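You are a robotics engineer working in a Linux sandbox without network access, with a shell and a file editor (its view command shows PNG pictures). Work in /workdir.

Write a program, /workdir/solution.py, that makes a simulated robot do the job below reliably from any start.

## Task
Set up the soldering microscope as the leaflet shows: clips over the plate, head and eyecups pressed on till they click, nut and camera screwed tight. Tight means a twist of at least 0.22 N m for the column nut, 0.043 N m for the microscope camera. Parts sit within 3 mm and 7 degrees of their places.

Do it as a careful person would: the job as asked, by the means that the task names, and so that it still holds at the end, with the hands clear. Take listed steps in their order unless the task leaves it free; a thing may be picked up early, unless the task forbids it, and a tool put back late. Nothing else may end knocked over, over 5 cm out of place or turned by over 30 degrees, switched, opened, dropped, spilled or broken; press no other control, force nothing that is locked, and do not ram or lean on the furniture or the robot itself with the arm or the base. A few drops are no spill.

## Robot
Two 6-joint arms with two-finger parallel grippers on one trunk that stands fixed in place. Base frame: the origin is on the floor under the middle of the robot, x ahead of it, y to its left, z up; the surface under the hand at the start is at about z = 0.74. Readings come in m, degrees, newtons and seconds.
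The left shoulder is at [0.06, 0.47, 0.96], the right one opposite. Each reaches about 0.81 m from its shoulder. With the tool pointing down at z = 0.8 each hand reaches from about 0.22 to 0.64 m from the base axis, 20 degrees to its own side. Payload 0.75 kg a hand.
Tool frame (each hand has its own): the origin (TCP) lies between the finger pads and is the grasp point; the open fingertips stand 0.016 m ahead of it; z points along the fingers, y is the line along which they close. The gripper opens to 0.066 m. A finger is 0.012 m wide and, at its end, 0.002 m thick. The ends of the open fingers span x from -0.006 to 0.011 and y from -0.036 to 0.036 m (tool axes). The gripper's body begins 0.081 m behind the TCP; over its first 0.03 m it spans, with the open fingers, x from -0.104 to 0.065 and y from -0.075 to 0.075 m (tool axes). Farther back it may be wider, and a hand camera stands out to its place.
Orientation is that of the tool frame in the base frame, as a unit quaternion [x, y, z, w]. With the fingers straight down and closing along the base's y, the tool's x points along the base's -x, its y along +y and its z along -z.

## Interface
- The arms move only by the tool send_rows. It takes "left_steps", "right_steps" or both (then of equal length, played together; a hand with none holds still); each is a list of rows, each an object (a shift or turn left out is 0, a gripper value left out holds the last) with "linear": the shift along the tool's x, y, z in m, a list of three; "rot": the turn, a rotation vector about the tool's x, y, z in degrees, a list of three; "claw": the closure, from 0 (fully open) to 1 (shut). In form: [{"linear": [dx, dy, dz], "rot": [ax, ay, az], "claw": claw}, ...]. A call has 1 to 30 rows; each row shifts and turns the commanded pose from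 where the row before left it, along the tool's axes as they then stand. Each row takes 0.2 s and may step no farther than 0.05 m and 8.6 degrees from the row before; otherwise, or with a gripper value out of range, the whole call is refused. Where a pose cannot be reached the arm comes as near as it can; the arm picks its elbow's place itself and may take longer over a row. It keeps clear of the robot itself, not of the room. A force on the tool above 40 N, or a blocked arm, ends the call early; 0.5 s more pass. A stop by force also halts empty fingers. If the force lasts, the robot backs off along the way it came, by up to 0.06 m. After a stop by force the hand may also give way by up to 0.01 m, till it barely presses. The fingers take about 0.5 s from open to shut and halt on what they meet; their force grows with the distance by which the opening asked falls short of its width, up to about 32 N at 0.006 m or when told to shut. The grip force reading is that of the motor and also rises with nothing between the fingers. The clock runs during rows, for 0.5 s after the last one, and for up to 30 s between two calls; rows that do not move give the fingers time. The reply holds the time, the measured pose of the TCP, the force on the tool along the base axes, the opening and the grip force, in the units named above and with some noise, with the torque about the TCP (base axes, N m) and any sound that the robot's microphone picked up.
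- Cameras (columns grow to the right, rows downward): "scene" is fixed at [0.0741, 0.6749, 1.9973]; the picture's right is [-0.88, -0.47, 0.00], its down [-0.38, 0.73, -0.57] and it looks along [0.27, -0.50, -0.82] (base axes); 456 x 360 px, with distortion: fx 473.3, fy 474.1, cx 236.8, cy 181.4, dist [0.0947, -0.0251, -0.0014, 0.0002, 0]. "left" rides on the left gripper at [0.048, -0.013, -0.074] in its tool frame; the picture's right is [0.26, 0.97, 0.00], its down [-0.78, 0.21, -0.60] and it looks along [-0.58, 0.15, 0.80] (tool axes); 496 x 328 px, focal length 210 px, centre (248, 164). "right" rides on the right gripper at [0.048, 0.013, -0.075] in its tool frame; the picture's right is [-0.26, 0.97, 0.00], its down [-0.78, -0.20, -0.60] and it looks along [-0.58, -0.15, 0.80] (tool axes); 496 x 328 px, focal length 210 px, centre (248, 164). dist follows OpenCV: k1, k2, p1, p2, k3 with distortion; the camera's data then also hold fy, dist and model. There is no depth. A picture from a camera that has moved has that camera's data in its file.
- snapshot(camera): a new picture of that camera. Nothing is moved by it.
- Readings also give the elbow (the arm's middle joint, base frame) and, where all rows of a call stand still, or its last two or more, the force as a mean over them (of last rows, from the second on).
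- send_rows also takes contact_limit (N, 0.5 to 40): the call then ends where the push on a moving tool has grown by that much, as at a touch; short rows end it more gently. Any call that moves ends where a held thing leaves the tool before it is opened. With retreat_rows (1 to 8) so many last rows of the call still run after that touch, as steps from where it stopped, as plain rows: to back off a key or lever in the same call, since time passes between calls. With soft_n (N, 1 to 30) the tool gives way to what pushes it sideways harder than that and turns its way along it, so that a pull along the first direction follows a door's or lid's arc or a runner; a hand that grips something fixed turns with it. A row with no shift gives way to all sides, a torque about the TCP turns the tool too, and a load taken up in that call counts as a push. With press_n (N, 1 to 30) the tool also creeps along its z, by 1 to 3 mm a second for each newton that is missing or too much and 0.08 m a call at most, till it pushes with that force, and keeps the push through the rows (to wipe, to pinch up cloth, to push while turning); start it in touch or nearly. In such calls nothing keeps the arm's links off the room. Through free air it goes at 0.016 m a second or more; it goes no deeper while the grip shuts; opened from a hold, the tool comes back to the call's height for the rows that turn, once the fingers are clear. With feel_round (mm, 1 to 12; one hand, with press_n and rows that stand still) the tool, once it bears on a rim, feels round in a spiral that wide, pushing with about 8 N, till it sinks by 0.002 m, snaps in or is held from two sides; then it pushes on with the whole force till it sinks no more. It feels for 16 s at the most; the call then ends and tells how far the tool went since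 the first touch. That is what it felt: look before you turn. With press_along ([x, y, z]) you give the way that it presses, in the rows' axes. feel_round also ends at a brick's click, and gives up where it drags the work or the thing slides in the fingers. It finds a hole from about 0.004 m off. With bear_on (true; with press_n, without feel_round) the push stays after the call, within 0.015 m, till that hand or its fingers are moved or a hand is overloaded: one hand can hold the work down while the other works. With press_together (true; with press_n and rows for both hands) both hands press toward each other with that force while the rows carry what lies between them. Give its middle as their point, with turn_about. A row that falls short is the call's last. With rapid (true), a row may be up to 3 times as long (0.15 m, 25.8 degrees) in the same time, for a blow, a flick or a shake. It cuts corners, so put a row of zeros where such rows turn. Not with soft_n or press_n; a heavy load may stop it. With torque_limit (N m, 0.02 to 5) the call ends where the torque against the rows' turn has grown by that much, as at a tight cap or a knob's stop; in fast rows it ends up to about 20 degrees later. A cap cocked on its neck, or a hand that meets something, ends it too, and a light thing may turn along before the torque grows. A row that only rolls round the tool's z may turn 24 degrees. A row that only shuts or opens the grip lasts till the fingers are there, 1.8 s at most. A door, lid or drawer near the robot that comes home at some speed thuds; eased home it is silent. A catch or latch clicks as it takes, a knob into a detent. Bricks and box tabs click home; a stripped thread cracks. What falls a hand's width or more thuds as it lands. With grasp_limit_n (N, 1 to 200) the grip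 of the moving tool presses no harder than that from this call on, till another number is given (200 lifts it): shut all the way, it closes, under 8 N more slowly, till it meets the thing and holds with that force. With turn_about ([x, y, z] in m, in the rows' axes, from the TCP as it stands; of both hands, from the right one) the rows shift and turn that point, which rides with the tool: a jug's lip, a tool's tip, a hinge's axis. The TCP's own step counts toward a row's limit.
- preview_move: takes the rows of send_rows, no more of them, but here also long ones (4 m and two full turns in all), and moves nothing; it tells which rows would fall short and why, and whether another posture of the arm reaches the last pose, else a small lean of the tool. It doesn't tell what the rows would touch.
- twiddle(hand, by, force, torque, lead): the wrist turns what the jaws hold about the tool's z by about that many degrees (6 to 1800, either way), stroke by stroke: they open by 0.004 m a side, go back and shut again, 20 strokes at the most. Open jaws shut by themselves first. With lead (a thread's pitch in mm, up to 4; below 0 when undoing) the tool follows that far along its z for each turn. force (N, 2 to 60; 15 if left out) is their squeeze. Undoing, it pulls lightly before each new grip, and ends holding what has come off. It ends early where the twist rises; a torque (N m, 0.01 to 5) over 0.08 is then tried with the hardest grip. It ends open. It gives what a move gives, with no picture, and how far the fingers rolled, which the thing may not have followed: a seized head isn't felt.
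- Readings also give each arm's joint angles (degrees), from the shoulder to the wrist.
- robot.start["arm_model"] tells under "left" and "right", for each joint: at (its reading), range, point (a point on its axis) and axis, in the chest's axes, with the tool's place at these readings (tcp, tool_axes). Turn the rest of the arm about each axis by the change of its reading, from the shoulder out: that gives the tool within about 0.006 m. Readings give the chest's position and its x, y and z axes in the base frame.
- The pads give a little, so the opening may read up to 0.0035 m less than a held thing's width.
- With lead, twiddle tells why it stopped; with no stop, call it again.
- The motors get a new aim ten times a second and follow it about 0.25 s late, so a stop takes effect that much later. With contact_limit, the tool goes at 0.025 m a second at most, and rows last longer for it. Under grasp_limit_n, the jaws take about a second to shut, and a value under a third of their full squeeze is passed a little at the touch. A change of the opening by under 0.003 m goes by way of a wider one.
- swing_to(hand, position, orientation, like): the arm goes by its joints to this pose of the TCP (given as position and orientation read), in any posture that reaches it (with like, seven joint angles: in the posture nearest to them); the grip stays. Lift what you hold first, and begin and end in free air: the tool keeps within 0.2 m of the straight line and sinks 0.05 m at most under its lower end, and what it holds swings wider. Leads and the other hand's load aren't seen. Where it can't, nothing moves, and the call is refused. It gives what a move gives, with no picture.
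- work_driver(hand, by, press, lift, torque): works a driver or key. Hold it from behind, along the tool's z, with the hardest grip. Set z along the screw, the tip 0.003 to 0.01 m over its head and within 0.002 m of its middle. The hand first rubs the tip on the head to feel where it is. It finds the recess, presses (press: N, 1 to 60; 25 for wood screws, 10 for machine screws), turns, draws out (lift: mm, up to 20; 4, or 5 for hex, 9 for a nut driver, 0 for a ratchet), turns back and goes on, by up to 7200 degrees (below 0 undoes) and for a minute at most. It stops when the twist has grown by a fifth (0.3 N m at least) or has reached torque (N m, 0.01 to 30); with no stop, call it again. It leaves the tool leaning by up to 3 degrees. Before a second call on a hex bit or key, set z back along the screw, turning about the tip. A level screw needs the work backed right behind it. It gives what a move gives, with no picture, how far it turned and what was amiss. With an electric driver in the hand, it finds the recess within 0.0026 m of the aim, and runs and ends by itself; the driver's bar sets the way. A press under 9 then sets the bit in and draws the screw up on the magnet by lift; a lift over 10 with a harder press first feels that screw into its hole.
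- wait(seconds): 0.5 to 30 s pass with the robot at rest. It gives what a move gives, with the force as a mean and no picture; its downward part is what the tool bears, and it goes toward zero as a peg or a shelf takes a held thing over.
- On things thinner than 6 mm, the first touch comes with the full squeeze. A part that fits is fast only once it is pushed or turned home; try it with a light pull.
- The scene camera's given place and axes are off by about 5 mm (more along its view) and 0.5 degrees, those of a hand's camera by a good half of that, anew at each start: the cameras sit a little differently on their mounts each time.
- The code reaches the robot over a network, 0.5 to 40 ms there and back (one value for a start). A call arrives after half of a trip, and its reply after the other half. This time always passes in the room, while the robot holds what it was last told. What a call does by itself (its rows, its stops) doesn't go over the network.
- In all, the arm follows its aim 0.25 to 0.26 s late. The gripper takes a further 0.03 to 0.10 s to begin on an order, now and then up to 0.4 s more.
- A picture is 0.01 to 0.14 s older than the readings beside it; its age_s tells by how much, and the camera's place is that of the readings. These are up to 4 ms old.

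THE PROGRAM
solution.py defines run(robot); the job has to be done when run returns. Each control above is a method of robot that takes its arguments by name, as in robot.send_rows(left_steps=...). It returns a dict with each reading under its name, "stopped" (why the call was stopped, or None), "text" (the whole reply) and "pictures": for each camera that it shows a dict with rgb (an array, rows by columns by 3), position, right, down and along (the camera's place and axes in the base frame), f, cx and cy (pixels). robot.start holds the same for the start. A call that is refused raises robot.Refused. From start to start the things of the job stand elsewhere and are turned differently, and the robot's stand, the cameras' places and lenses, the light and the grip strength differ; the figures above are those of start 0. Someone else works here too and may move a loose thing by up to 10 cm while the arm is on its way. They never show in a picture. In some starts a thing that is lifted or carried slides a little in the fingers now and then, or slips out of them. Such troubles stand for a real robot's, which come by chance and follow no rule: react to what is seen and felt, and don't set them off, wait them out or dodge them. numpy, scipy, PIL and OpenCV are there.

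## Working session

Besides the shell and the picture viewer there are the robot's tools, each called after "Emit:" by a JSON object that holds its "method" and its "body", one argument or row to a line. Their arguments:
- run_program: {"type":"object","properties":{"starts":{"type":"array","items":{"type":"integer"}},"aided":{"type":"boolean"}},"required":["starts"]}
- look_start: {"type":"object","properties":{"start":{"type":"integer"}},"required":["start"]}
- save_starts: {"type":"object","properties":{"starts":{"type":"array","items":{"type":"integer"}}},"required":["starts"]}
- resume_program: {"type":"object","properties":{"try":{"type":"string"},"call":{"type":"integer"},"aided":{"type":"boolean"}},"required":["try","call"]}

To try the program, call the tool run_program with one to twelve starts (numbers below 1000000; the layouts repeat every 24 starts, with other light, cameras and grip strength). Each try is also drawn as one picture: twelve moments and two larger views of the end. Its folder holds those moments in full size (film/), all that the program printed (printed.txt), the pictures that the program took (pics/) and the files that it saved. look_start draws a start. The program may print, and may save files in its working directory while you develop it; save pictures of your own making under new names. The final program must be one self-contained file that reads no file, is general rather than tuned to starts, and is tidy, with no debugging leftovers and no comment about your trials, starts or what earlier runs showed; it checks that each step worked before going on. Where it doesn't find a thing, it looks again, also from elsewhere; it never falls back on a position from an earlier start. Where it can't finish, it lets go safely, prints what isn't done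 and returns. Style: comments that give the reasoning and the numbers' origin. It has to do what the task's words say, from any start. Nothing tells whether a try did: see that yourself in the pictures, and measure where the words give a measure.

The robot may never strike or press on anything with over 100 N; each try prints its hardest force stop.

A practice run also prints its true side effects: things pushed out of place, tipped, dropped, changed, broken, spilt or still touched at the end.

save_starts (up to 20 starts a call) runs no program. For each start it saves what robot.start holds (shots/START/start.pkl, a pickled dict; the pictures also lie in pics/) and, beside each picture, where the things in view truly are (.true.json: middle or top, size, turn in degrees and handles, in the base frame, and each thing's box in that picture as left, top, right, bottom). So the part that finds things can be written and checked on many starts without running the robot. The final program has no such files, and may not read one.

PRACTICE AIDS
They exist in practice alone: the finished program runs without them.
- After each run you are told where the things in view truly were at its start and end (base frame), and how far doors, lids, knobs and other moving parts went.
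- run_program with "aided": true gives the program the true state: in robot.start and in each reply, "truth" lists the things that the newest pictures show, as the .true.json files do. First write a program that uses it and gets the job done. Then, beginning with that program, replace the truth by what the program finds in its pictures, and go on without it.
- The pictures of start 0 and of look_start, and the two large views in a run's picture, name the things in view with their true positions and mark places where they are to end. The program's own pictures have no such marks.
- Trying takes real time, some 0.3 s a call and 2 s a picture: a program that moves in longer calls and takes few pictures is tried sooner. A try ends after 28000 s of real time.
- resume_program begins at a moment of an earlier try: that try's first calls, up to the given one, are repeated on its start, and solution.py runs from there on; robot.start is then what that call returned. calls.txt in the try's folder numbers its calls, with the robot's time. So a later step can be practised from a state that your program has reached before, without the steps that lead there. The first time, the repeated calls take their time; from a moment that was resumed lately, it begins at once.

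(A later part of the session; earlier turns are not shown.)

```bash
cd /workdir && cat src/k_skills.py
```

```text
# ---------------------------------------------------------------- taking a part up

class Lost(Trouble):
    """A part is not where it was believed to be."""


def observe(arm, loose, earlier=(), slid=1.0, reaches=(5, 3, 2)):
    """Takes a picture and fits the camera, the loose things and the held part to it; `slid` scales how far
    that part may have moved in the fingers. Returns the view and the share of edges found of each thing."""
    scene, view, part = arm.scene, arm.look(), arm.held
    # Work shifts the stand on the board and swings the focus arm on its column, each with all that it bears.
    bases = {scene.stand: information(scene.stand.T, (0.3, 0.3, 0.01), (0.01, 0.01, 0.15))}
    bases.update({thing: information(thing.T, 0.05, (0.03, 0.03, 0.3)) for thing in scene.parts if thing.shape is ARM and thing.mounted})
    view.info, loose = view.info / 2, {**bases, **loose}
    if part is not None:
        in_hand = Thing(part.shape, inv(arm.cal.mount) @ arm.hold)
        view.near.append(in_hand)
        # The pads fix it across them, and it turns most easily about the line between them.
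        loose[in_hand] = information(inv(arm.cal.mount), (slid, 0.4, slid), (0.5 + 0.7 * slid, 2.5 * slid, 0.5 + 0.7 * slid),
                                     in_hand.T[:3, :3] @ arm.grasp.pinch)
    marks = scene.marks + [thing for thing in scene.parts if thing.mounted]
    found = fit([*earlier, view], [thing for thing in scene.things if thing is not part], loose, marks, reaches)
    arm.local = view.T @ inv(arm.cal.tool(view.q) @ arm.cal.mount)
    if part is not None:
        arm.hold, found[part] = arm.cal.mount @ in_hand.T, found[in_hand]
        part.T = arm.tool() @ arm.hold
    return view, found


def lose(scene, part, how):
    scene.parts.remove(part)
    part.fasten(None)
    return Lost(f"the {part.name} {how}")


def sight(arm, part, shift_mm, turn_deg, reaches, earlier=()):
    """Fits a part that may be off by so much: along its lie, across it and upright. Returns the view and the share of its edges found."""
    doubt = information(turn(EZ, heading(part.T[:3, 2])), shift_mm, turn_deg, part.T[:3, :3] @ part.shape.middle)
    view, found = observe(arm, {part: doubt}, earlier, reaches=reaches)
    return view, found[part][0]


def likely_poses(part, scene):
    """Where a loose part may be and how far off, the likeliest first. Looks from one side tell little of height and tilt,
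    least of all for a clip, whose end mirrors the table; so what lies about flat is first taken to lie quite flat."""
    near, flat, clip = (7, 4, 2, 2), levelled(part, scene), part.shape is CLIP
    options = [(part.T, 2, (5, 1.5, 5) if clip else 5, near), (part.T, 6, 12, (16, 10, 5, 3, 2))]
    off = difference(flat @ pose(None, part.shape.middle), part.T @ pose(None, part.shape.middle))
    if abs(off[2]) < 4 * MM and np.linalg.norm(off[3:]) < (20 if clip else 6) * DEG and not np.ptp(scene.ground(apply(flat, part.skin))):
        rolls = abs(flat[2, 2]) < 0.5 and not clip
        options.insert(0, (flat, (2.5, 2.5, 0.4), (5 if rolls else 0.7, 0.7, 5), near))
    return options


def locate(arm, part, earlier=()):
    """Refines a part's pose from near by, or finds that it has gone. A mounted one can only turn and rise."""
    if part.mounted:
        part.settle(part.offset()[1])
        view, share = sight(arm, part, 1, (1, 1, 12), (10, 6, 3, 2))
        if share < 0.3:
            raise Trouble(f"the {part.name} does not show where it should")
        return view
    before, results = part.T, []
    for part.T, *doubt in likely_poses(part, arm.scene):
        view, share = sight(arm, part, *doubt, earlier)
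        results.append((share - 0.04 * len(results), part.T, arm.local, view))
        if share > 0.58:
            break
    share, part.T, arm.local, view = max(results, key=lambda result: result[0])
    if share < 0.42:
        part.T = before
        raise lose(arm.scene, part, "is not where it was")
    if part.shape is ZOOM:
        repoint(part, pointer_votes(part, [*earlier, view], arm.scene), 0.15)
    return view


def repoint(part, votes, lead):
    """Turns a part to where its leaf or key shows clearly, and by some lead better than about where it was thought."""
    if votes.max() > max(0.28, votes[[-1, 0, 1]].max() + lead):
        part.T = part.T @ turn(EZ, 2 * votes.argmax())


def inspect(arm, part, rng):
    """Measures the direction of a seated part's leaf or key, which shows well only from above."""
    scene, spot = arm.scene, apply(part.T, POINTERS[part.shape][1].middle)
    q = outlooks(arm, np.tile(spot, (1500, 1)), rng.uniform(0.11, 0.17, 1500), rng)
    q = q[arm.gaps(q, arm.opening) > 18 * MM]
    rays = unit((arm.cal.tool(q) @ arm.cal.mount)[:, :3, 3] - spot)
    in_view = scene.clearance(spot + rays[:, None] * np.arange(12, 100, 8)[:, None] * MM, 0) > 2 * MM
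    merit, votes = in_view + rays[:, 2] - 0.1 * np.abs(q - arm.q).max(1), np.zeros(180)
    for _ in range(min(4, len(q))):
        best = merit.argmax()
        merit -= (rays @ rays[best]) ** 30
        try:
            arm.travel(q[best])
        except NoWay:
            continue
        votes += pointer_votes(part, [observe(arm, {})[0]], scene)
        if votes.max() > 0.4:
            break
    repoint(part, votes, -1)


def is_seated(arm, part, rng):
    """Whether a part that was let go sits in its place. One picture tells little of depth and tilt, so a
    free fit that strays still counts if the part fits the picture as well in its seat."""
    height = part.short if part.tight else 0
    freely = sight(arm, part, 2, 4, (7, 4, 2, 2))[1]
    seen, (aside, up, tilt, _) = part.T, part.offset()
    part.settle(height)
    if not (freely > 0.45 and aside < 2.5 * MM and abs(up - height) < 2.5 * MM and tilt < 5):
        if sight(arm, part, 0.8, (1, 1, 3), (4, 2, 2))[1] < max(freely - 0.07, 0.4):
            part.fasten(None)
            part.T = seen
            locate(arm, part)
            return False
        part.settle(height)
    if part.shape in POINTERS:
        # Nothing holds a clip to its direction; a key that has missed its slot is 20 degrees off at least.
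        inspect(arm, part, rng)
        if abs(part.offset()[3]) > (3.5 if part.shape is CLIP else 12):
            part.fasten(None)
        else:
            part.settle()
    return part.mounted


def widest_opening(arm, part, tools):
    """How far the fingers can be open at these poses without coming much nearer to the part's neighbours, and the gap then left."""
    q, openings = arm.angles(np.array(tools)), np.minimum(part.width + np.array([60, 24, 16, 12, 9]) * MM, arm.WIDEST)
    if np.isnan(q).any():
        raise NoWay(f"the {arm.side} arm does not reach the {part.name}")
    gaps = np.array([arm.gaps(q, opening, skip=[part], tips=2 * MM).min() for opening in openings])
    return openings[np.argmax(gaps >= min(gaps.max() - 0.5 * MM, 8 * MM))], gaps.max()


def close_in(arm, part, aim, opening=None):
    """Brings the open fingers round a part, to the pose that `aim` gives for where it is seen."""
    def tool(back):
        tips = apply(aim(), hand_balls(part.width)[:, :3])
        low = (tips[:, 2] - arm.scene.ground(tips)).min()
        return moved(aim(), max(1 * MM - low, 0) * EZ) @ at(z=-back)

    def look(*earlier):
        planned = apply(part.T, part.skin)
        view = locate(arm, part, earlier)
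        if np.linalg.norm(apply(part.T, part.skin) - planned, axis=1).max() > 9 * MM and not (earlier and part.mounted):
            raise Trouble(f"the {part.name} lies otherwise than it seemed to")
        return view

    wide = opening or widest_opening(arm, part, [tool(45), tool(20)])[0]
    if wide < arm.opening - 3 * MM:
        arm.grip(wide)
    arm.travel(tool(45))
    if wide > arm.opening + 3 * MM:
        arm.grip(wide)
    first = look()
    arm.engaged = part
    arm.line(tool(20), 8 * MM)
    look(first)
    if not opening:
        opening, gap = widest_opening(arm, part, [tool(10), aim()])
        if gap < 0.5 * MM:
            raise Trouble(f"there is no room for the fingers beside the {part.name}")
        opening = min(opening, part.width + 24 * MM)
    if opening < arm.opening - 3 * MM:
        arm.grip(opening)
    arm.reach(tool(8), 5 * MM)
    miss = arm.reach(tool(0), 3 * MM)
    above = arm.tool()[2, 3] - tool(0)[2, 3]
    if miss > 2 * MM and 0 < above < 2 * MM:            # a fingertip drags on the ground: once more, a little higher
        arm.line(moved(arm.tool(), 3 * MM * EZ), 3 * MM, free=False)
        miss = arm.reach(moved(tool(0), (above + 0.7 * MM) * EZ), 3 * MM)
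    if miss > 3.5 * MM:
        raise Trouble(f"the fingers do not get round the {part.name}")


def withdraw(arm):
    """Opens the fingers and backs them away from a part."""
    part, here = arm.engaged, arm.tool()
    opening = min(widest_opening(arm, part, [here])[0], part.width + 16 * MM)
    arm.held = None
    if arm.opening < opening - 2 * MM:
        arm.grip(opening)
    arm.slack.forget(1)
    arm.engaged = None
    arm.retreat(here @ at(z=-12), 4 * MM, free=False)
    arm.retreat(here @ at(z=-40), 12 * MM)


def take(arm, part, grasp):
    """Grasps a part and lifts it clear."""
    close_in(arm, part, lambda: part.T @ grasp.T)
    # Closing centres the part between the pads and squares it to them; along them it stays as it was.
    seen = difference(inv(arm.tool()) @ part.T @ pose(None, grasp.pinch), inv(grasp.T) @ pose(None, grasp.pinch))
    hold = twist(inv(grasp.T) @ pose(None, grasp.pinch), seen * [1, 0, 1, 0, 1, 0]) @ pose(None, -grasp.pinch)
    arm.grip(0)
    if not max(grasp.width - 5 * MM, MM) < arm.opening < grasp.width + 2.5 * MM:        # the pads give a little
        raise Trouble(f"the fingers missed the {part.name}")
    arm.held, arm.hold, arm.grasp, arm.source, arm.retried = part, hold, grasp, part.T, 0
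    arm.slack.forget(1)
    lift_clear(arm)
    check_hold(arm, {}, 1.5)


def lift_clear(arm):
    """Draws the held part out of its seat, or up from the bench and from what holds it there."""
    part = arm.held
    aside, up, tilt, _ = part.offset()
    if aside < 8 * MM and tilt < 20 and -5 * MM < up < part.entry + 10 * MM:
        arm.retreat(moved(arm.tool(), (part.entry + 20 * MM - up) * part.seat[:3, 2]), 5 * MM, free=False)
    elif apply(part.T, part.skin)[:, 2].min() < TABLE_Z + 35 * MM:
        arm.hoist(30 * MM)


def check_hold(arm, loose, slid):
    """Makes sure that the part is still in the fingers, and measures how."""
    part, hold = arm.held, arm.hold
    poses_before = {thing: thing.T for thing in loose}
    if arm.opening > max(arm.grasp.width - 7 * MM, MM):
        for scale, reaches in ((slid, (6, 3, 2)), (5, (20, 12, 6, 3, 2))):
            arm.hold = hold
            for thing, T in poses_before.items():
                thing.T = T
            if observe(arm, loose, slid=scale, reaches=reaches)[1][part][0] > 0.45:
                return
        arm.hold = hold
        return
    arm.held = arm.engaged = None
    raise lose(arm.scene, part, "slipped out of the fingers")


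# ---------------------------------------------------------------- putting it in its place

class Placing:
    """A held part on its way into a seat or onto a rest. Heights are measured from there along the way in."""

    def __init__(self, arm, site, final):
        self.arm, self.part, self.site, self.final = arm, arm.held, site, final
        self.parent = self.part.parent if final else arm.scene.stand
        self.entry, self.short = site.run - 22 * MM, self.part.short * final
        costs = site.rate(arm, site.T @ site.variants @ inv(arm.hold), margin=0)
        if costs.min() == np.inf:
            raise NoWay(f"as it is held, the {self.part.name} cannot be put there")
        self.on_parent = inv(self.parent.T) @ site.T @ site.variants[costs.argmin()]
        self.way_on_parent = self.parent.T[:3, :3].T @ site.way

    @property
    def goal(self):
        return self.parent.T @ self.on_parent

    @property
    def way(self):
        return self.parent.T[:3, :3] @ self.way_on_parent

    @property
    def height(self):
        return (self.part.T[:3, 3] - self.goal[:3, 3]) @ self.way

    def tool(self, height, aside=(0, 0), spin=0):
        return moved(self.goal @ shift(*aside) @ turn(EZ, spin), height * self.way) @ inv(self.arm.hold)

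    def look(self, slid):
        """Higher up, the play of the seats below adds up; the part that takes this one is fitted within that play."""
        parent, loose = self.parent, {}
        if parent.shape not in (STAND, ARM):
            parent.settle()
            loose = {parent: information(parent.T, (0.7, 0.7, 0.4), (0.4, 0.4, 1), parent.T[:3, :3] @ parent.shape.middle)}
        check_hold(self.arm, loose, slid)

    def approach(self):
        self.arm.travel(self.tool(self.entry + 22 * MM))
        self.look(1.5)
        self.arm.line(self.tool(self.entry + 9 * MM), 5 * MM)
        self.look(0.5)

    def touch(self):
        self.arm.line(self.tool(self.entry + 3.5 * MM), 2.5 * MM)
        self.arm.line(self.tool(self.entry - 5.5 * MM), 2 * MM, free=False)

    def enter(self):
        """Lowers the part past the seat's mouth. On the rim it is stirred; if that fails, it is lifted and aimed anew."""
        arm, inside = self.arm, max(self.entry - 2.8 * MM, self.short + 1.0 * MM)
        for attempt in range(5):
            self.touch()
            if self.height > inside:
                self.stir(3 + attempt / 2, (2 + attempt / 2) * MM)
            if self.height < inside:
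                return
            arm.line(self.tool(self.entry + 9 * MM), 4 * MM, free=False)
            self.look(1)
        raise Trouble(f"the {self.part.name} does not go in")

    def lower(self):
        """Slides the part down until it stops; a key finds its slot by a twist to and fro."""
        arm = self.arm
        if self.height > self.short + 14 * MM:
            arm.line(self.tool(self.short + 9 * MM), 8 * MM, free=False)
        arm.line(self.tool(self.short - 3 * MM), 3 * MM, free=False)
        for attempt in range(4):
            self.look(0.7)
            if self.height < self.short + np.clip(self.entry / 5, 2 * MM, 4 * MM):
                return
            self.stir(3 + attempt, (1 + attempt) * MM, 0 if self.part.round else 3 + attempt)
            arm.line(self.tool(max(self.height - 9 * MM, self.short - 3 * MM)), 3 * MM, free=False)
        raise Trouble(f"the {self.part.name} sticks")

    def stir(self, newtons, radius, spin=0.0, turns=2):
        """Presses while the hand circles about the aim and twists to and fro; the soft arm lets the seat guide the part."""
        u = np.arange(1, 7 * turns + 2) / (7 * turns + 1)
        swell, angle = np.minimum(1, 2.5 * np.sin(np.pi * u)), 2 * np.pi * turns * u
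        path = self.arm.angles(np.array([self.tool(self.height, k * radius * np.array([np.cos(a), np.sin(a)]), k * spin * np.sin(1.5 * a))
                                         for k, a in zip(swell, angle)]))
        if np.isnan(path).any():
            raise NoWay(f"the {self.arm.side} arm does not reach that far")
        self.arm.play(path, push=self.arm.torque(path, -newtons * self.way, np.zeros(3)), free=False)

    def press(self, snaps):
        """Presses harder and harder until more than so many catches were heard. The force's line meets that between the pads,
        or the part would swing about it; and each step takes back what the soft wrist has strayed, or it would tip the part."""
        arm, start, strayed = self.arm, self.arm.tool(), 0
        across = unit(np.cross(start[:3, 1], self.part.T[:3, :3] @ arm.grasp.pinch))
        way = self.way - (self.way @ across) * across
        for newtons in (5, 9, 13, 16, 19, 21, 23, 24):
            astray = arm.q - arm.angles(moved(start, (arm.tool() - start)[:3, 3] @ self.way * self.way))
            if arm.snaps > snaps or not np.linalg.norm(arm.chain.jacobian(arm.q)[:3] @ astray) < 8 * MM:
                return
            strayed, path = strayed + astray, np.tile(arm.q, (6, 1))
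            arm.play(path, arm.torque(path, -newtons * way, np.zeros(3)) - STIFFNESS * (strayed + astray), free=False)

    def click(self):
        """Sets the part on its catch, squares it there and presses it home."""
        arm, before = self.arm, self.arm.snaps
        for attempt in range(3):
            self.touch()
            self.look(0.7)
            for _ in range(3):
                on_rim = self.height > self.entry - 1.3 * MM
                if arm.snaps > before or not on_rim and abs(self.part.offset()[3]) < 2:
                    break
                self.stir(2, 2 * MM * on_rim, turns=1 + on_rim)
                self.look(2)
            if arm.snaps == before:
                self.stir(2, 0, turns=1)
            self.press(before)
            self.stir(1, 0, turns=1)
            self.look(1.5)
            if arm.snaps > before or self.height < 0.8 * MM:
                return
            arm.line(self.tool(self.entry + 9 * MM), 4 * MM, free=False)
            self.look(1.5)
        raise Trouble(f"the {self.part.name} does not click")
```

```bash
cd /workdir && cat src/m_job.py src/l_screw.py
```

```text
# ---------------------------------------------------------------- the job

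class Job:
    def __init__(self, robot):
        self.robot, self.rng = robot, np.random.default_rng(0)
        self.scene = scene = Scene(np.round(robot.start["chest position"], 2))
        scene.arms = [Arm(robot, side, scene) for side in ("left", "right")]
        self.kit = kit(scene.stand)

    def survey(self):
        find_parts(self.kit, first_survey(self.robot, self.scene, self.rng), self.scene, self.rng, 4)

    def seek(self, part):
        """Looks for a part round the place where it was last seen, then over the whole bench."""
        scene, spots = self.scene, bench_spots(self.scene)
        near = spots[np.linalg.norm((spots - part.middle)[:, :2], axis=1) < 0.14]
        for arm in scene.arms:
            if arm.opening < arm.WIDEST - 3 * MM:
                arm.grip(arm.WIDEST)
        for places, count, rounds in ((near, 5, 2), (spots, 16, 4)):
            if len(places):
                views = tour(scene, plan_survey(scene.arms, scene, places, [], count, (0.2, 0.32), self.rng))
                if find_parts([part], views, scene, self.rng, rounds):
                    return
        raise Trouble(f"the {part.name} is nowhere to be seen")

    def put(self, arm, site, final):
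        """Takes the held part to its seat or to a rest, lets go and checks where it stays."""
        part, placing = arm.held, Placing(arm, site, final)
        placing.approach()
        if final and part.short and not part.tight:
            placing.click()
        else:
            if placing.entry > 3 * MM or final:
                placing.enter()
            placing.lower()
        withdraw(arm)
        if not final:
            locate(arm, part)
        elif is_seated(arm, part, self.rng):
            part.done = not part.tight
        else:
            raise Trouble(f"the {part.name} is not in its place")

    def set_down(self, arm):
        """Frees a hand: its part goes back to where it lay, or to the nearest rest that this hold allows."""
        part = arm.held
        sites = [Site(self.scene, part, arm.source, run=36 * MM)] + rests(self.scene, part, self.rng)
        costs = [site.rate(arm, site.T @ site.variants @ inv(arm.hold), 0).min() + 10 * np.linalg.norm(site.T[:3, 3] - part.middle)
                 for site in sites]
        self.put(arm, sites[np.argmin(costs + self.rng.random(len(sites)))], False)

    def step(self, part, shunned):
        """Does the next thing that a part needs, whatever state it is in."""
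        scene = self.scene
        for arm in scene.arms:
            if arm.held is not None:
                # After a mishap the same hold gets one more try; then the part is set down and looked at afresh.
                held, arm.retried = arm.held, arm.retried + 1
                if held is part and arm.retried == 1 and arm.bound_for_seat:
                    return self.put(arm, seat_of(scene, part), True)
                self.set_down(arm)
                return lose(scene, held, "is in doubt")
        if part.mounted:
            return screw_home(scene, part)
        if part not in scene.parts:
            self.seek(part)
        self.choose_among_twins(part)
        move = next_move(scene, part, self.rng, shunned)
        shunned.append((move.arm, move.grasp))
        move.part.T, move.arm.bound_for_seat = move.part.T @ move.taken, move.final
        take(scene.use(move.arm), move.part, move.grasp)
        self.put(move.arm, move.target, move.final)
        shunned.clear()

    def choose_among_twins(self, part):
        """Of two equal parts, the one that is much easier to bring to this seat takes it."""
        scene = self.scene
        for twin in scene.parts:
            if twin.shape is part.shape and twin is not part and not twin.mounted:
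                own, other = (Move(lying_at(scene, one), Site(scene, one, part.seat, part.seat[:3, 2], part.entry + 22 * MM), scene.arms).cost
                              + Move(lying_at(scene, two), Site(scene, two, twin.seat, twin.seat[:3, 2], part.entry + 22 * MM), scene.arms).cost
                              for one, two in ((part, twin), (twin, part)))
                if other < own - 1:
                    part.T, twin.T = twin.T, part.T

    def recover(self):
        """Brings both hands into free air, and finds out whether they still hold what they did."""
        scene = self.scene
        for arm in sorted(scene.arms, key=lambda arm: arm.opening < 35 * MM):
            if arm.held is not None:
                arm.call(self.robot.wait, seconds=1)
                try:
                    check_hold(arm, {}, 2)
                    lift_clear(arm)
                except Lost:
                    arm.grip(arm.WIDEST / 2)
            elif arm.engaged is not None:
                withdraw(arm)

    def look_again(self, part):
        """After repeated mishaps nothing is taken for granted: the stand may have slid, and a loose part is sought anew."""
        scene, stand = self.scene, self.scene.stand
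        if any(arm.held is not None for arm in scene.arms):
            return
        views = tour(scene, plan_survey(scene.arms, scene, apply(stand.T, grid((-.09, .09), (-.07, .07), [.02])), [], 4,
                                        (0.26, 0.33), self.rng))
        for view in views:
            view.arm.expect(view)
        marks, results, before = scene.marks + [other for other in scene.parts if other.mounted], [], stand.T
        for reaches in ((5, 3, 2), (28, 16, 8, 4, 2)):
            stand.T = before
            found = fit(views, scene.things, {stand: information(before, (15, 15, 0.01), (0.01, 0.01, 8))}, marks, reaches)
            results.append((found[stand][0], stand.T))
        stand.T = max(results, key=lambda result: result[0])[1]
        if part in scene.parts and not part.mounted:
            lose(scene, part, "")

    def complete(self, part):
        """Each mishap is followed by a fresh start from what is seen, up to twenty steps for a part."""
        shunned, trouble, mishaps = [], None, 0
        for _ in range(20):
            try:
                if trouble:
                    self.recover()
                    if mishaps % 3 == 0:
                        self.look_again(part)
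                trouble = None
                self.step(part, shunned)
            except Trouble as mishap:
                trouble, mishaps = mishap, mishaps + 1
                print(f"Trying again: {trouble}.")
            if part.done:
                return
        raise trouble or Trouble(f"the {part.name} cannot be brought to its place")

    def leave(self):
        """Lets go of everything where it can stay, and takes the hands clear."""
        for _ in range(4):
            try:
                self.recover()
                for arm in self.scene.arms:
                    if arm.held is not None:
                        self.set_down(arm)
                return self.scene.use(None)
            except Trouble as trouble:
                print(f"While leaving: {trouble}.")


def run(robot):
    job = Job(robot)
    try:
        job.survey()
        for part in job.kit:
            job.complete(part)
    except Trouble as trouble:
        print(f"Giving up: {trouble}.")
    job.leave()
    left = [part.name for part in job.kit if not part.done]
    print("Not done: " + ", ".join(left) + "." if left else "The microscope is set up.")


# ---------------------------------------------------------------- screwing

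SPIN_LEVER = 9 * MM             # the adapter spins in its port at a twist of about this times the push on it


class Screwing:
    """An arm's longest clockwise sweep about a part's axis. The arms seldom reach the top of the
    microscope with an upright hand, so the hand leans and goes round on a cone."""

    def __init__(self, arm, part):
        self.arm, self.part, self.merit = arm, part, 0
        self.angle, self.running, self.proofs = None, [], 0     # where the hand is, the twists of running down, signs of tightness
        self.opening = min(2 * np.linalg.norm(part.skin[:, :2], axis=1).max() + 12 * MM, arm.WIDEST)
        angles, outward = np.arange(360, -360, -5), pose(None, 4 * MM * unit(part.T[:3, 3] - arm.chain.shoulder))
        for grasp in part.grasps:
            if abs(grasp.lean) > 50 or grasp.rank:
                continue
            tools = self.frame @ turns(EZ, angles[:72]) @ grasp.T
            q = arm.angles(np.array([outward @ tools, tools @ at(z=-45), shift(z=-part.offset()[1]) @ tools]))
            good = arm.room(q).min(0) > 6
            good[good] = arm.gaps(q[2, good], self.opening, skip=[part, part.parent]) > 4 * MM
            good, q = np.tile(good, 2), np.tile(q[2], (2, 1))
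            first = 0
            for k in range(1, len(angles)):
                if not (good[k - 1] and good[k]) or np.abs(q[k] - q[k - 1]).max() > 20 * DEG:
                    first = k
                # A square is turned by whole quarters, with 10 degrees to spare.
                length = min(angles[first] - angles[k], 200)
                length = length * (length >= 40) if part.round else max(length - 10, 0) // 90 * 90
                if length / (1 + abs(grasp.lean) / 25) > self.merit:
                    self.merit, self.grasp = length / (1 + abs(grasp.lean) / 25), grasp
                    self.first, self.last = angles[k] + length + 10 * (not part.round), angles[k] + 5 * (not part.round)

    @property
    def frame(self):
        return pose(self.part.seat[:3, :3], self.part.T[:3, 3])

    @property
    def start(self):
        """Where the fingers take hold; on a square that is at two flats."""
        return self.first - (0 if self.part.round else (self.first - self.part.offset()[3]) % 90)

    def tool(self, angle):
        return self.frame @ turn(EZ, angle) @ self.grasp.T

    def sweep(self, end, push=None):
        """Goes round to an angle, with open fingers, or with shut ones and a push downward."""
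        arm, angles = self.arm, np.linspace(self.angle, end, int(abs(end - self.angle) / 8) + 2)[1:]
        path = arm.angles(np.array([shift(z=0 if push is None else -MM) @ self.tool(angle) for angle in angles]))
        if np.isnan(path).any():
            raise NoWay(f"the {arm.side} arm does not reach round the {self.part.name}")
        arm.play(path, -(push or 0) * arm.chain.jacobian(path)[:, 2], free=push is None)
        self.angle = end

    def drive(self, degrees, push):
        """Turns the gripped part clockwise, no farther than the sweep goes. Returns the twist on it in N m."""
        arm, part, end = self.arm, self.part, max(self.angle - degrees, self.last)
        if arm.opening < part.width - 6 * MM:
            raise Trouble(f"the fingers lost the {part.name}")
        part.T = part.T @ turn(EZ, end - self.angle)
        self.sweep(end, push)
        lever = arm.tool()[:3, 3] - part.T[:3, 3]
        return arm.reply[arm.side + "_moment"][2] + np.cross(lever, arm.reply[arm.side + "_wrist_force"])[2]

    def wrench(self):
        """A stroke on the nut. Once down, its twist grows by 0.02 N m a degree, and at about twice the twist asked for
        the loose stand turns along; so the steps get short near the end, and shorter when the twist has begun to rise.
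        The joints' friction, read while running down, is taken off."""
        part, rise = self.part, 0
        self.arm.grip(0, newtons=20)
        while self.angle > self.last and self.proofs < 3:
            far = part.offset()[1] > 2 * MM and not self.proofs
            twist_read = self.drive(4 if rise > 0.1 else 30 if far else 10, 0)
            rise = twist_read - np.median(self.running + [0.08] * 3)
            self.running += [twist_read] * int(rise < 0.1)
            self.proofs += int(rise > 1.25 * part.tight) + 2 * int(rise > 1.8 * part.tight)

    def clutch(self):
        """A stroke on the camera. Once it is home, the adapter spins along under it. A push, built up over the first
        strokes, makes that take three times the twist asked for; it shows as a rise over the twist of running down."""
        part, twists = self.part, []
        push = min(4 + len(self.running), 3 * part.tight / SPIN_LEVER)
        self.arm.grip(0, newtons=1.5 * push)
        while self.angle > self.last:
            twists.append(self.drive(32, push))
        self.running.append(np.mean(twists))
        refused = len(self.running) > 10 and self.running[-1] > min(self.running) + 1.5 * part.tight
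        self.proofs = self.proofs + 2 if refused else 0

    def work(self):
        """Turns the part, stroke by stroke, until it is down and has proved tight."""
        arm, part = self.arm, self.part
        close_in(arm, part, lambda: self.tool(self.start), self.opening)
        self.angle = self.start
        # The nut has seven turns to go and the camera three; a few more are granted.
        for count in range(int((11 if part.round else 7) * 360 / (self.first - self.last))):
            self.wrench() if part.round else self.clutch()
            arm.grip(self.opening)
            if part.round or count % 2 == 0 or self.proofs:
                locate(arm, part)
            if self.proofs >= 3:
                break
            self.sweep(self.start)
            if np.linalg.norm(arm.tool()[:3, 3] - self.tool(self.start)[:3, 3]) > 2 * MM:
                arm.line(self.tool(self.start), 3 * MM)
        withdraw(arm)
        if self.proofs < 3 or part.offset()[1] > 2.5 * MM:
            raise Trouble(f"the {part.name} does not come tight")


def screw_home(scene, part):
    screwing = max((Screwing(arm, part) for arm in scene.arms), key=lambda one: one.merit)
    if not screwing.merit:
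        raise NoWay(f"no hand can turn the {part.name}")
    scene.use(screwing.arm)
    screwing.work()
    part.settle()
    part.done = True
```

```bash
cd /workdir && cat src/j_plan.py src/da_kit.py
```

```text
# ---------------------------------------------------------------- choosing arm and grasp

PLAY = 9 * MM                                   # the least by which the fingers open beyond a part


class Site:
    """A pose at which a part is taken up or put down, and what each grasp costs there.
    The part comes and goes along `way`, over the length `run`."""

    def __init__(self, scene, part, T, way=EZ, run=25 * MM, variants=None):
        self.scene, self.part, self.T, self.way, self.run = scene, part, T, way, run
        self.variants = part.spins if variants is None else variants
        self.known = {}

    def costs(self, arm, wanted):
        """For the wanted grasps (a mask): the least cost of each, and the variant of the pose that has it."""
        grasps = self.part.grasps
        cost, choice = self.known.setdefault(arm, (np.full(len(grasps), np.nan), np.zeros(len(grasps), int)))
        new = np.flatnonzero(wanted & np.isnan(cost))
        if len(new):
            tools = self.T @ self.variants @ np.array([grasps[k].T for k in new])[:, None]
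            table = self.rate(arm, tools.reshape(-1, 4, 4)).reshape(len(new), -1)
            cost[new], choice[new] = table.min(1), table.argmin(1)
        return np.where(wanted, cost, np.inf), choice

    def rate(self, arm, tools, margin=2.5 * MM):
        """Little room in the joints, little clearance, a hand that lies flat and a laden shoulder all cost."""
        along = [pose(None, self.way * self.run * u) @ tools for u in (0.35, 1)]
        q = arm.angles(np.array([tools, tools @ at(z=-20), tools @ at(z=-45), *along]))
        room = arm.room(q).min(0)
        cost, alive = np.full(len(tools), np.inf), np.flatnonzero((room > 3) & (tools[:, 2, 2] < 0.1))
        gap = np.full(len(tools), np.inf)
        for k, allowance in enumerate(np.array([0, 3, 6, 0, 4]) * MM):
            gap[alive] = np.minimum(gap[alive], arm.gaps(q[k, alive], min(self.part.width + PLAY, arm.WIDEST), skip=[self.part],
                                                         tips=2 * MM) - allowance)
            alive = alive[gap[alive] > margin]
        q = q[0, alive]
        cost[alive] = (np.maximum(22 - room[alive], 0) ** 2 / 60 + np.maximum(9 - gap[alive] / MM, 0) ** 2 / 10
                       + 1.5 * (1 + tools[alive, 2, 2]) + 0.1 * q[:, 3] ** 2 + 0.05 * q[:, 5] ** 2
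                       + 2 * np.maximum(0.4 - arm.spare(q, self.part), 0))
        return cost


def lying_at(scene, part):
    """Where a loose part is now, with all the ways in which that pose can be read."""
    variants = part.spins
    if part.round:                              # one of its spins has the fingers close exactly level
        variants = turn(EZ, heading(part.T[2, :2])) @ variants
    if part.flip is not None:
        variants = np.concatenate([variants, variants @ part.flip])
    return Site(scene, part, part.T, variants=variants)


def seat_of(scene, part):
    return Site(scene, part, part.seat, part.seat[:3, 2], part.entry + 22 * MM)


class Move:
    """The cheapest way for one arm to carry a part from one site to another."""

    def __init__(self, source, target, arms, shunned=()):
        self.part, self.target, self.cost, self.final = source.part, target, np.inf, False
        part = source.part
        own = np.array([grasp.cost for grasp in part.grasps])
        for arm in arms:
            first, second = (target, source) if target.known and not source.known else (source, target)
            total = own + first.costs(arm, own < np.inf)[0]
            total += second.costs(arm, total < self.cost)[0]
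            for other, grasp in shunned:        # what went wrong before is tried again only for want of better
                total += [(g.rank == grasp.rank) * (0.7 + 2.5 * (other is arm and np.abs(g.T - grasp.T).max() < 0.1)) for g in part.grasps]
            k = total.argmin()
            if total[k] < self.cost:
                self.cost, self.arm, self.grasp = total[k], arm, part.grasps[k]
                self.taken, self.given = (site.variants[site.known[arm][1][k]] for site in (source, target))


def free_spots(scene, part, reach):
    """Flat places on the board and the table with nothing within `reach`."""
    spots = apply(scene.board.T, grid(np.arange(*WORK_X, .012), np.arange(*WORK_Y, .012), [0]))
    rim = turns(EZ, range(0, 360, 45))[:, :3, 0] * (min(reach, 30 * MM) + 4 * MM)
    ground = np.array([scene.ground(spots + offset) for offset in rim])
    spots[:, 2] = ground[0]
    on_bench = apply(inv(scene.board.T), spots)[:, 0] > WORK_X[0] + reach + 15 * MM
    spots = spots[on_bench & (np.ptp(ground, axis=0) == 0) & (np.abs(apply(inv(scene.board.T), spots)[:, 1]) < 0.5)]
    column = spots[:, None] + np.outer([6, 30, 60], EZ) * MM
    gaps = scene.clearance(column, 0, [scene.table, scene.board, part], horizon=reach + 30 * MM) - reach
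    return spots[gaps > 8 * MM], gaps[gaps > 8 * MM]


def rests(scene, part, rng):
    """Places where a part can be set down to be grasped anew, in the ways that it stands or lies still."""
    lies = [] if part.shape is CLIP else [np.eye(4)]
    if abs(part.T[2, 2]) < 0.6:
        lies.append(pose(align(part.T[:3, 2], part.T[:3, 2] * [1, 1, 0]) @ part.T[:3, :3]))
    elif part.T[2, 2] < 0 and part.flip is None:
        lies.append(turn(EY, 90))
    sites = []
    for lie in lies:
        spots, gaps = free_spots(scene, part, np.linalg.norm(apply(lie, part.skin - part.shape.middle)[:, :2], axis=1).max())
        # Where both arms reach, and in each arm's easy reach; roomy places first.
        far = np.array([np.linalg.norm(spots - arm.chain.shoulder, axis=1) for arm in scene.arms])
        merits, chosen = [far.max(0)] * 4 + [np.abs(one - 0.53) + 0.1 * far.max(0) for one in far] * 2, []
        for merit in merits:
            merit = merit - 3 * gaps + sum(np.linalg.norm(spots - spots[k], axis=1) < 0.05 for k in chosen)
            chosen += [merit.argmin()] if len(spots) else []
        count = 1 if part.round and lie[2, 2] > 0.9 else 2 if len(part.spins) == 4 and lie[2, 2] > 0.9 else 5
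        for k in chosen:
            for T in turns(EZ, rng.uniform(0, 360) + np.arange(count) * (45 if count == 2 else 72)) @ lie:
                T[:3, 3] = spots[k] - T[:3, :3] @ part.shape.middle
                T[2, 3] += spots[k, 2] - apply(T, part.shape.vertices)[:, 2].min()
                sites.append(Site(scene, part, T))
    return sites


def making_room(scene, part, rng):
    """If neighbours hem a part in: the move that takes the worst of them away."""
    everything = scene.parts

    def ease(without):
        scene.parts = [other for other in everything if other not in without]
        here = lying_at(scene, part)
        cost = Move(here, here, scene.arms).cost
        scene.parts = everything
        return cost

    def gap(other):
        return other.shape.distance(apply(inv(other.T) @ part.T, part.skin)).min()

    near = sorted((other for other in everything if other is not part and not other.mounted and gap(other) < 0.07), key=gap)
    if near and ease([]) > ease(near) + 12:
        for other in sorted(near, key=lambda other: ease([other])):
            here = lying_at(scene, other)
            moves = [Move(here, rest, scene.arms) for rest in rests(scene, other, rng)
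                     if np.linalg.norm(rest.T[:3, 3] - part.middle) > 0.13]
            if moves and min(move.cost for move in moves) < 25:
                return min(moves, key=lambda move: move.cost)
    return None


def next_move(scene, part, rng, shunned):
    """Straight to the seat if that is easy; else to the rest from which the whole way is cheapest."""
    here, seat = lying_at(scene, part), seat_of(scene, part)
    best = Move(here, seat, scene.arms, shunned)
    least, best.final = best.cost, True
    if least < 9:
        return best
    room = making_room(scene, part, rng)
    if room is not None:
        return room
    # A clip swivels in its hole, so it may go in askew and be set right from above.
    askew = [Site(scene, part, T, EZ, part.entry + 22 * MM) for T in part.seat @ turns(EZ, [-90, -60, -30, 30, 60, 90])
             if part.shape is CLIP]
    for rest in askew + rests(scene, part, rng):
        there = Move(here, rest, scene.arms, shunned)
        if there.cost + 4 < least:
            # A rest with no way on still counts if it stands the part up or brings it nearer.
            gain = 5 * (rest.T[2, 2] - part.T[2, 2]) + 10 * np.linalg.norm(part.T[:2, 3] - seat.T[:2, 3]) \
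                - 10 * np.linalg.norm(rest.T[:2, 3] - seat.T[:2, 3])
            onward = [Move(rest, seat, scene.arms).cost, 60 - 5 * gain]
            if min(onward) > 20 and there.cost + 12 < least:
                onward += [Move(rest, hole, scene.arms).cost + 6 for hole in askew]
            if there.cost + 4 + min(onward) < least:
                best, least = there, there.cost + 4 + min(onward)
    if least == np.inf:
        raise Trouble(f"no hand can take the {part.name} where it lies")
    return best


# ---------------------------------------------------------------- the leaflet's steps

def about(height, axis, degrees):
    return at(z=height) @ turn(axis, degrees) @ at(z=-height)


ANY_SIDE, SQUARE = range(0, 360, 15), (0, 90, 180, 270)
PAD_MIDDLE, FINGERTIP = 3, 16.2                 # the pads' middle along the tool's x and their end along its z, mm
LEANS = np.r_[-165:-60:15, -60:61:10, 75:181:15, -45, 45]


class Part(Thing):
    """A loose part and how it is mounted. Lengths are given in mm.

    key:     the colour by which it is looked for
    mass:    in kg, from the arm's sag under it
    seat:    the thing that takes it, and its pose there
    entry:   how far above that pose it first meets its seat
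    width:   what the fingers close on
    grips:   points (x, z) to pinch it at, each with the fingertips' reach past that point and, where the part
             is thinner there, its width; the best first
    sides:   the directions in which the fingers can lean
    spins:   turns about its axis that change nothing; `flip`: a turn over that changes nothing
    twins:   poses that a picture may confuse with the true one
    short:   how far above its place it stops until it is pressed or screwed home
    tight:   the twist in N m that it is to be screwed to; with none, one that stops short has to click
    """

    def __init__(self, name, shape, key, mass, seat, entry, width, grips, sides=(0,), spins=(0,), flip=None, twins=(),
                 short=0.0, tight=None):
        super().__init__(shape, np.eye(4), name)
        self.key, (self.parent, self.on_parent), self.entry, self.width = key, seat, entry * MM, width * MM
        self.mass, self.spins, self.flip, self.twins = mass, turns(EZ, spins), flip, np.array(twins)
        self.short, self.tight, self.round = short * MM, tight, len(spins) > 4
        self.skin, self.done = shape.surface(80)[0], False
        self.grasps = self.admitted([Grasp(rank, side, lean, *(*grip, width)[:4])
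                                     for rank, grip in enumerate(grips) for side in sides for lean in LEANS])

    @property
    def seat(self):
        return self.parent.T @ self.on_parent

    @property
    def mounted(self):
        return self.base is not None

    def offset(self):
        """How far it is from its seat: aside and up in m, tilted and turned in degrees."""
        D = inv(self.seat) @ self.T
        if self.flip is not None and D[2, 2] < 0:
            D = D @ self.flip
        turned = 0 if self.round else wrap(heading(D[:, 0]), 360 / len(self.spins))
        return np.hypot(*D[:2, 3]), D[2, 3], angle_between(D[:3, 2], EZ), turned

    def settle(self, height=0.0):
        """A seat fixes place and tilt better than a picture does; only the turn about the axis is kept as seen."""
        turned = 0 if self.shape is ZOOM else heading((inv(self.seat) @ self.T)[:, 0])      # a key holds the zoom body
        self.T = self.seat @ shift(z=height) @ turn(EZ, turned)
        self.fasten(self.parent)

    def admitted(self, grasps):
        """Those grasps in which the fingers, shut or open, meet the part with their pads alone."""
        skin = self.shape.surface(500)[0]
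        x, y, z = np.moveaxis(carry(np.linalg.inv([grasp.T for grasp in grasps]), skin) / MM, -1, 0)
        left, right, inner, outer = (np.interp(z, FINGER_SECTIONS[:, 0], column) for column in FINGER_SECTIONS.T[1:])
        beyond = np.abs(y) - np.array([[grasp.width] for grasp in grasps]) / MM / 2
        swept = (z < FINGERTIP + 1) & (x > left - 0.5) & (x < right + 0.5) & (beyond > inner + 0.6) & (beyond < outer + 8)
        return [grasp for grasp, bad in zip(grasps, swept.any(1) | (z < -70).any(1)) if not bad]


class Grasp:
    """The tool's pose in a part's axes. The fingers close across the part's axis and lean from it."""

    def __init__(self, rank, side, lean, x, z, reach, width):
        self.rank, self.lean, self.pinch, self.width = rank, lean, np.array([x, 0, z]) * MM, width * MM
        self.T = at(x, 0, z) @ turn(EZ, side) @ turn(EY, 180 - lean) @ at(-PAD_MIDDLE, 0, reach - FINGERTIP)
        self.cost = 0.7 * rank + min(abs(lean) / 25, 2 + abs(lean) / 90)


def kit(stand):
    """The parts in the leaflet's order."""
    def column(height):
        return stand, at(65, 0, height)

    def clip(y):
        leaf = turn(EZ, heading((-25, -y)))     # from its hole toward the plate's middle
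        return Part("stage clip", CLIP, STEEL, 0.01, (stand, at(-15, y, 10.4) @ leaf), 9.4, 13, [(0, 27, 2.5), (0, 9, 3, 4.8)],
                    ANY_SIDE, twins=[about(19.8, EX, 180)])

    def eyepiece(mouth):
        return Part("eyepiece", EYEPIECE, BLACK, 0.06, (head, mouth @ at(z=-21)), 21, 29.8, [(0, 33, 6), (0, 35, 4)],
                    spins=ANY_SIDE, twins=[about(32, EX, 180)])

    def cup(under):
        return Part("eyecup", CUP, GREEN, 0.01, (under, at(z=42.9)), 7.1, 35.4, [(0, 9, 4), (0, 10.5, 3)],
                    spins=ANY_SIDE, twins=[about(7.8, EX, 180)], short=2.5)

    plate = Part("stage plate", PLATE, BLUE, 0.03, (stand, at(-40, 0, 19.8)), 2.4, 60, [(0, 7, 2.5), (0, 7.5, 1.5)],
                 spins=ANY_SIDE, flip=about(5, EX, 180))
    spacer = Part("long spacer", SPACER, BLACK, 0.05, column(33.8), 136.2, 34, [(0, 62, 8), (0, 50, 8), (0, 37, 8)],
                  spins=SQUARE, flip=about(37.5, EX, 180))
    arm = Part("focus arm", ARM, BLACK, 0.2, column(108.8), 61.2, 44.6, [(-10, 40, 8), (-5, 38, 8), (0, 30, 8)], (0, 180))
    collar = Part("red collar", COLLAR, RED, 0.01, column(158.8), 11.2, 34.2, [(0, 7, 3), (0, 8.5, 2)],
                  spins=SQUARE, flip=about(6.1, EX, 180))
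    nut = Part("column nut", NUT, BLACK, 0.02, column(170.8), 13.7, 37.4, [(0, 10.5, 3.5), (0, 12, 2.5)],
               spins=ANY_SIDE, short=8, tight=0.22)
    light = Part("ring light", LIGHT, YELLOW, 0.04, (arm, at(-105, 0, -6.1)), 19.5, 58.8, [(0, 25, 2.5), (0, 26, 1.5)], spins=ANY_SIDE)
    zoom = Part("zoom body", ZOOM, BLACK, 0.2, (arm, at(-105, 0, -10.8)), 33.7, 57, [(0, 57, 6), (0, 66, 8)], ANY_SIDE)
    head = Part("microscope head", HEAD, BLACK, 0.15, (zoom, at(z=81.6)), 8.4, 29.6, [(11, 50, 8), (11, 53, 5)], ANY_SIDE,
                short=5)
    eyepieces = [eyepiece(mouth) for mouth in EYE_TUBES]
    adapter = Part("camera adapter", ADAPTER, NAVY, 0.05, (head, at(11, 0, 37.4)), 21, 29.8, [(0, 38, 8), (0, 41, 4)],
                   spins=ANY_SIDE, twins=[about(35.7, EX, 180)])
    camera = Part("microscope camera", CAMERA, RED, 0.08, (adapter, at(z=51.4)), 4.9, 39.2, [(0, 27, 8)], spins=SQUARE,
                  twins=[about(25.3, *way) for way in ((EX, 90), (EX, -90), (EY, 90), (EY, -90), (EX, 180))], short=2.4, tight=0.043)
    return [plate, clip(50), clip(-50), spacer, arm, collar, nut, light, zoom, head,
            *eyepieces, *map(cup, eyepieces), adapter, camera]
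```

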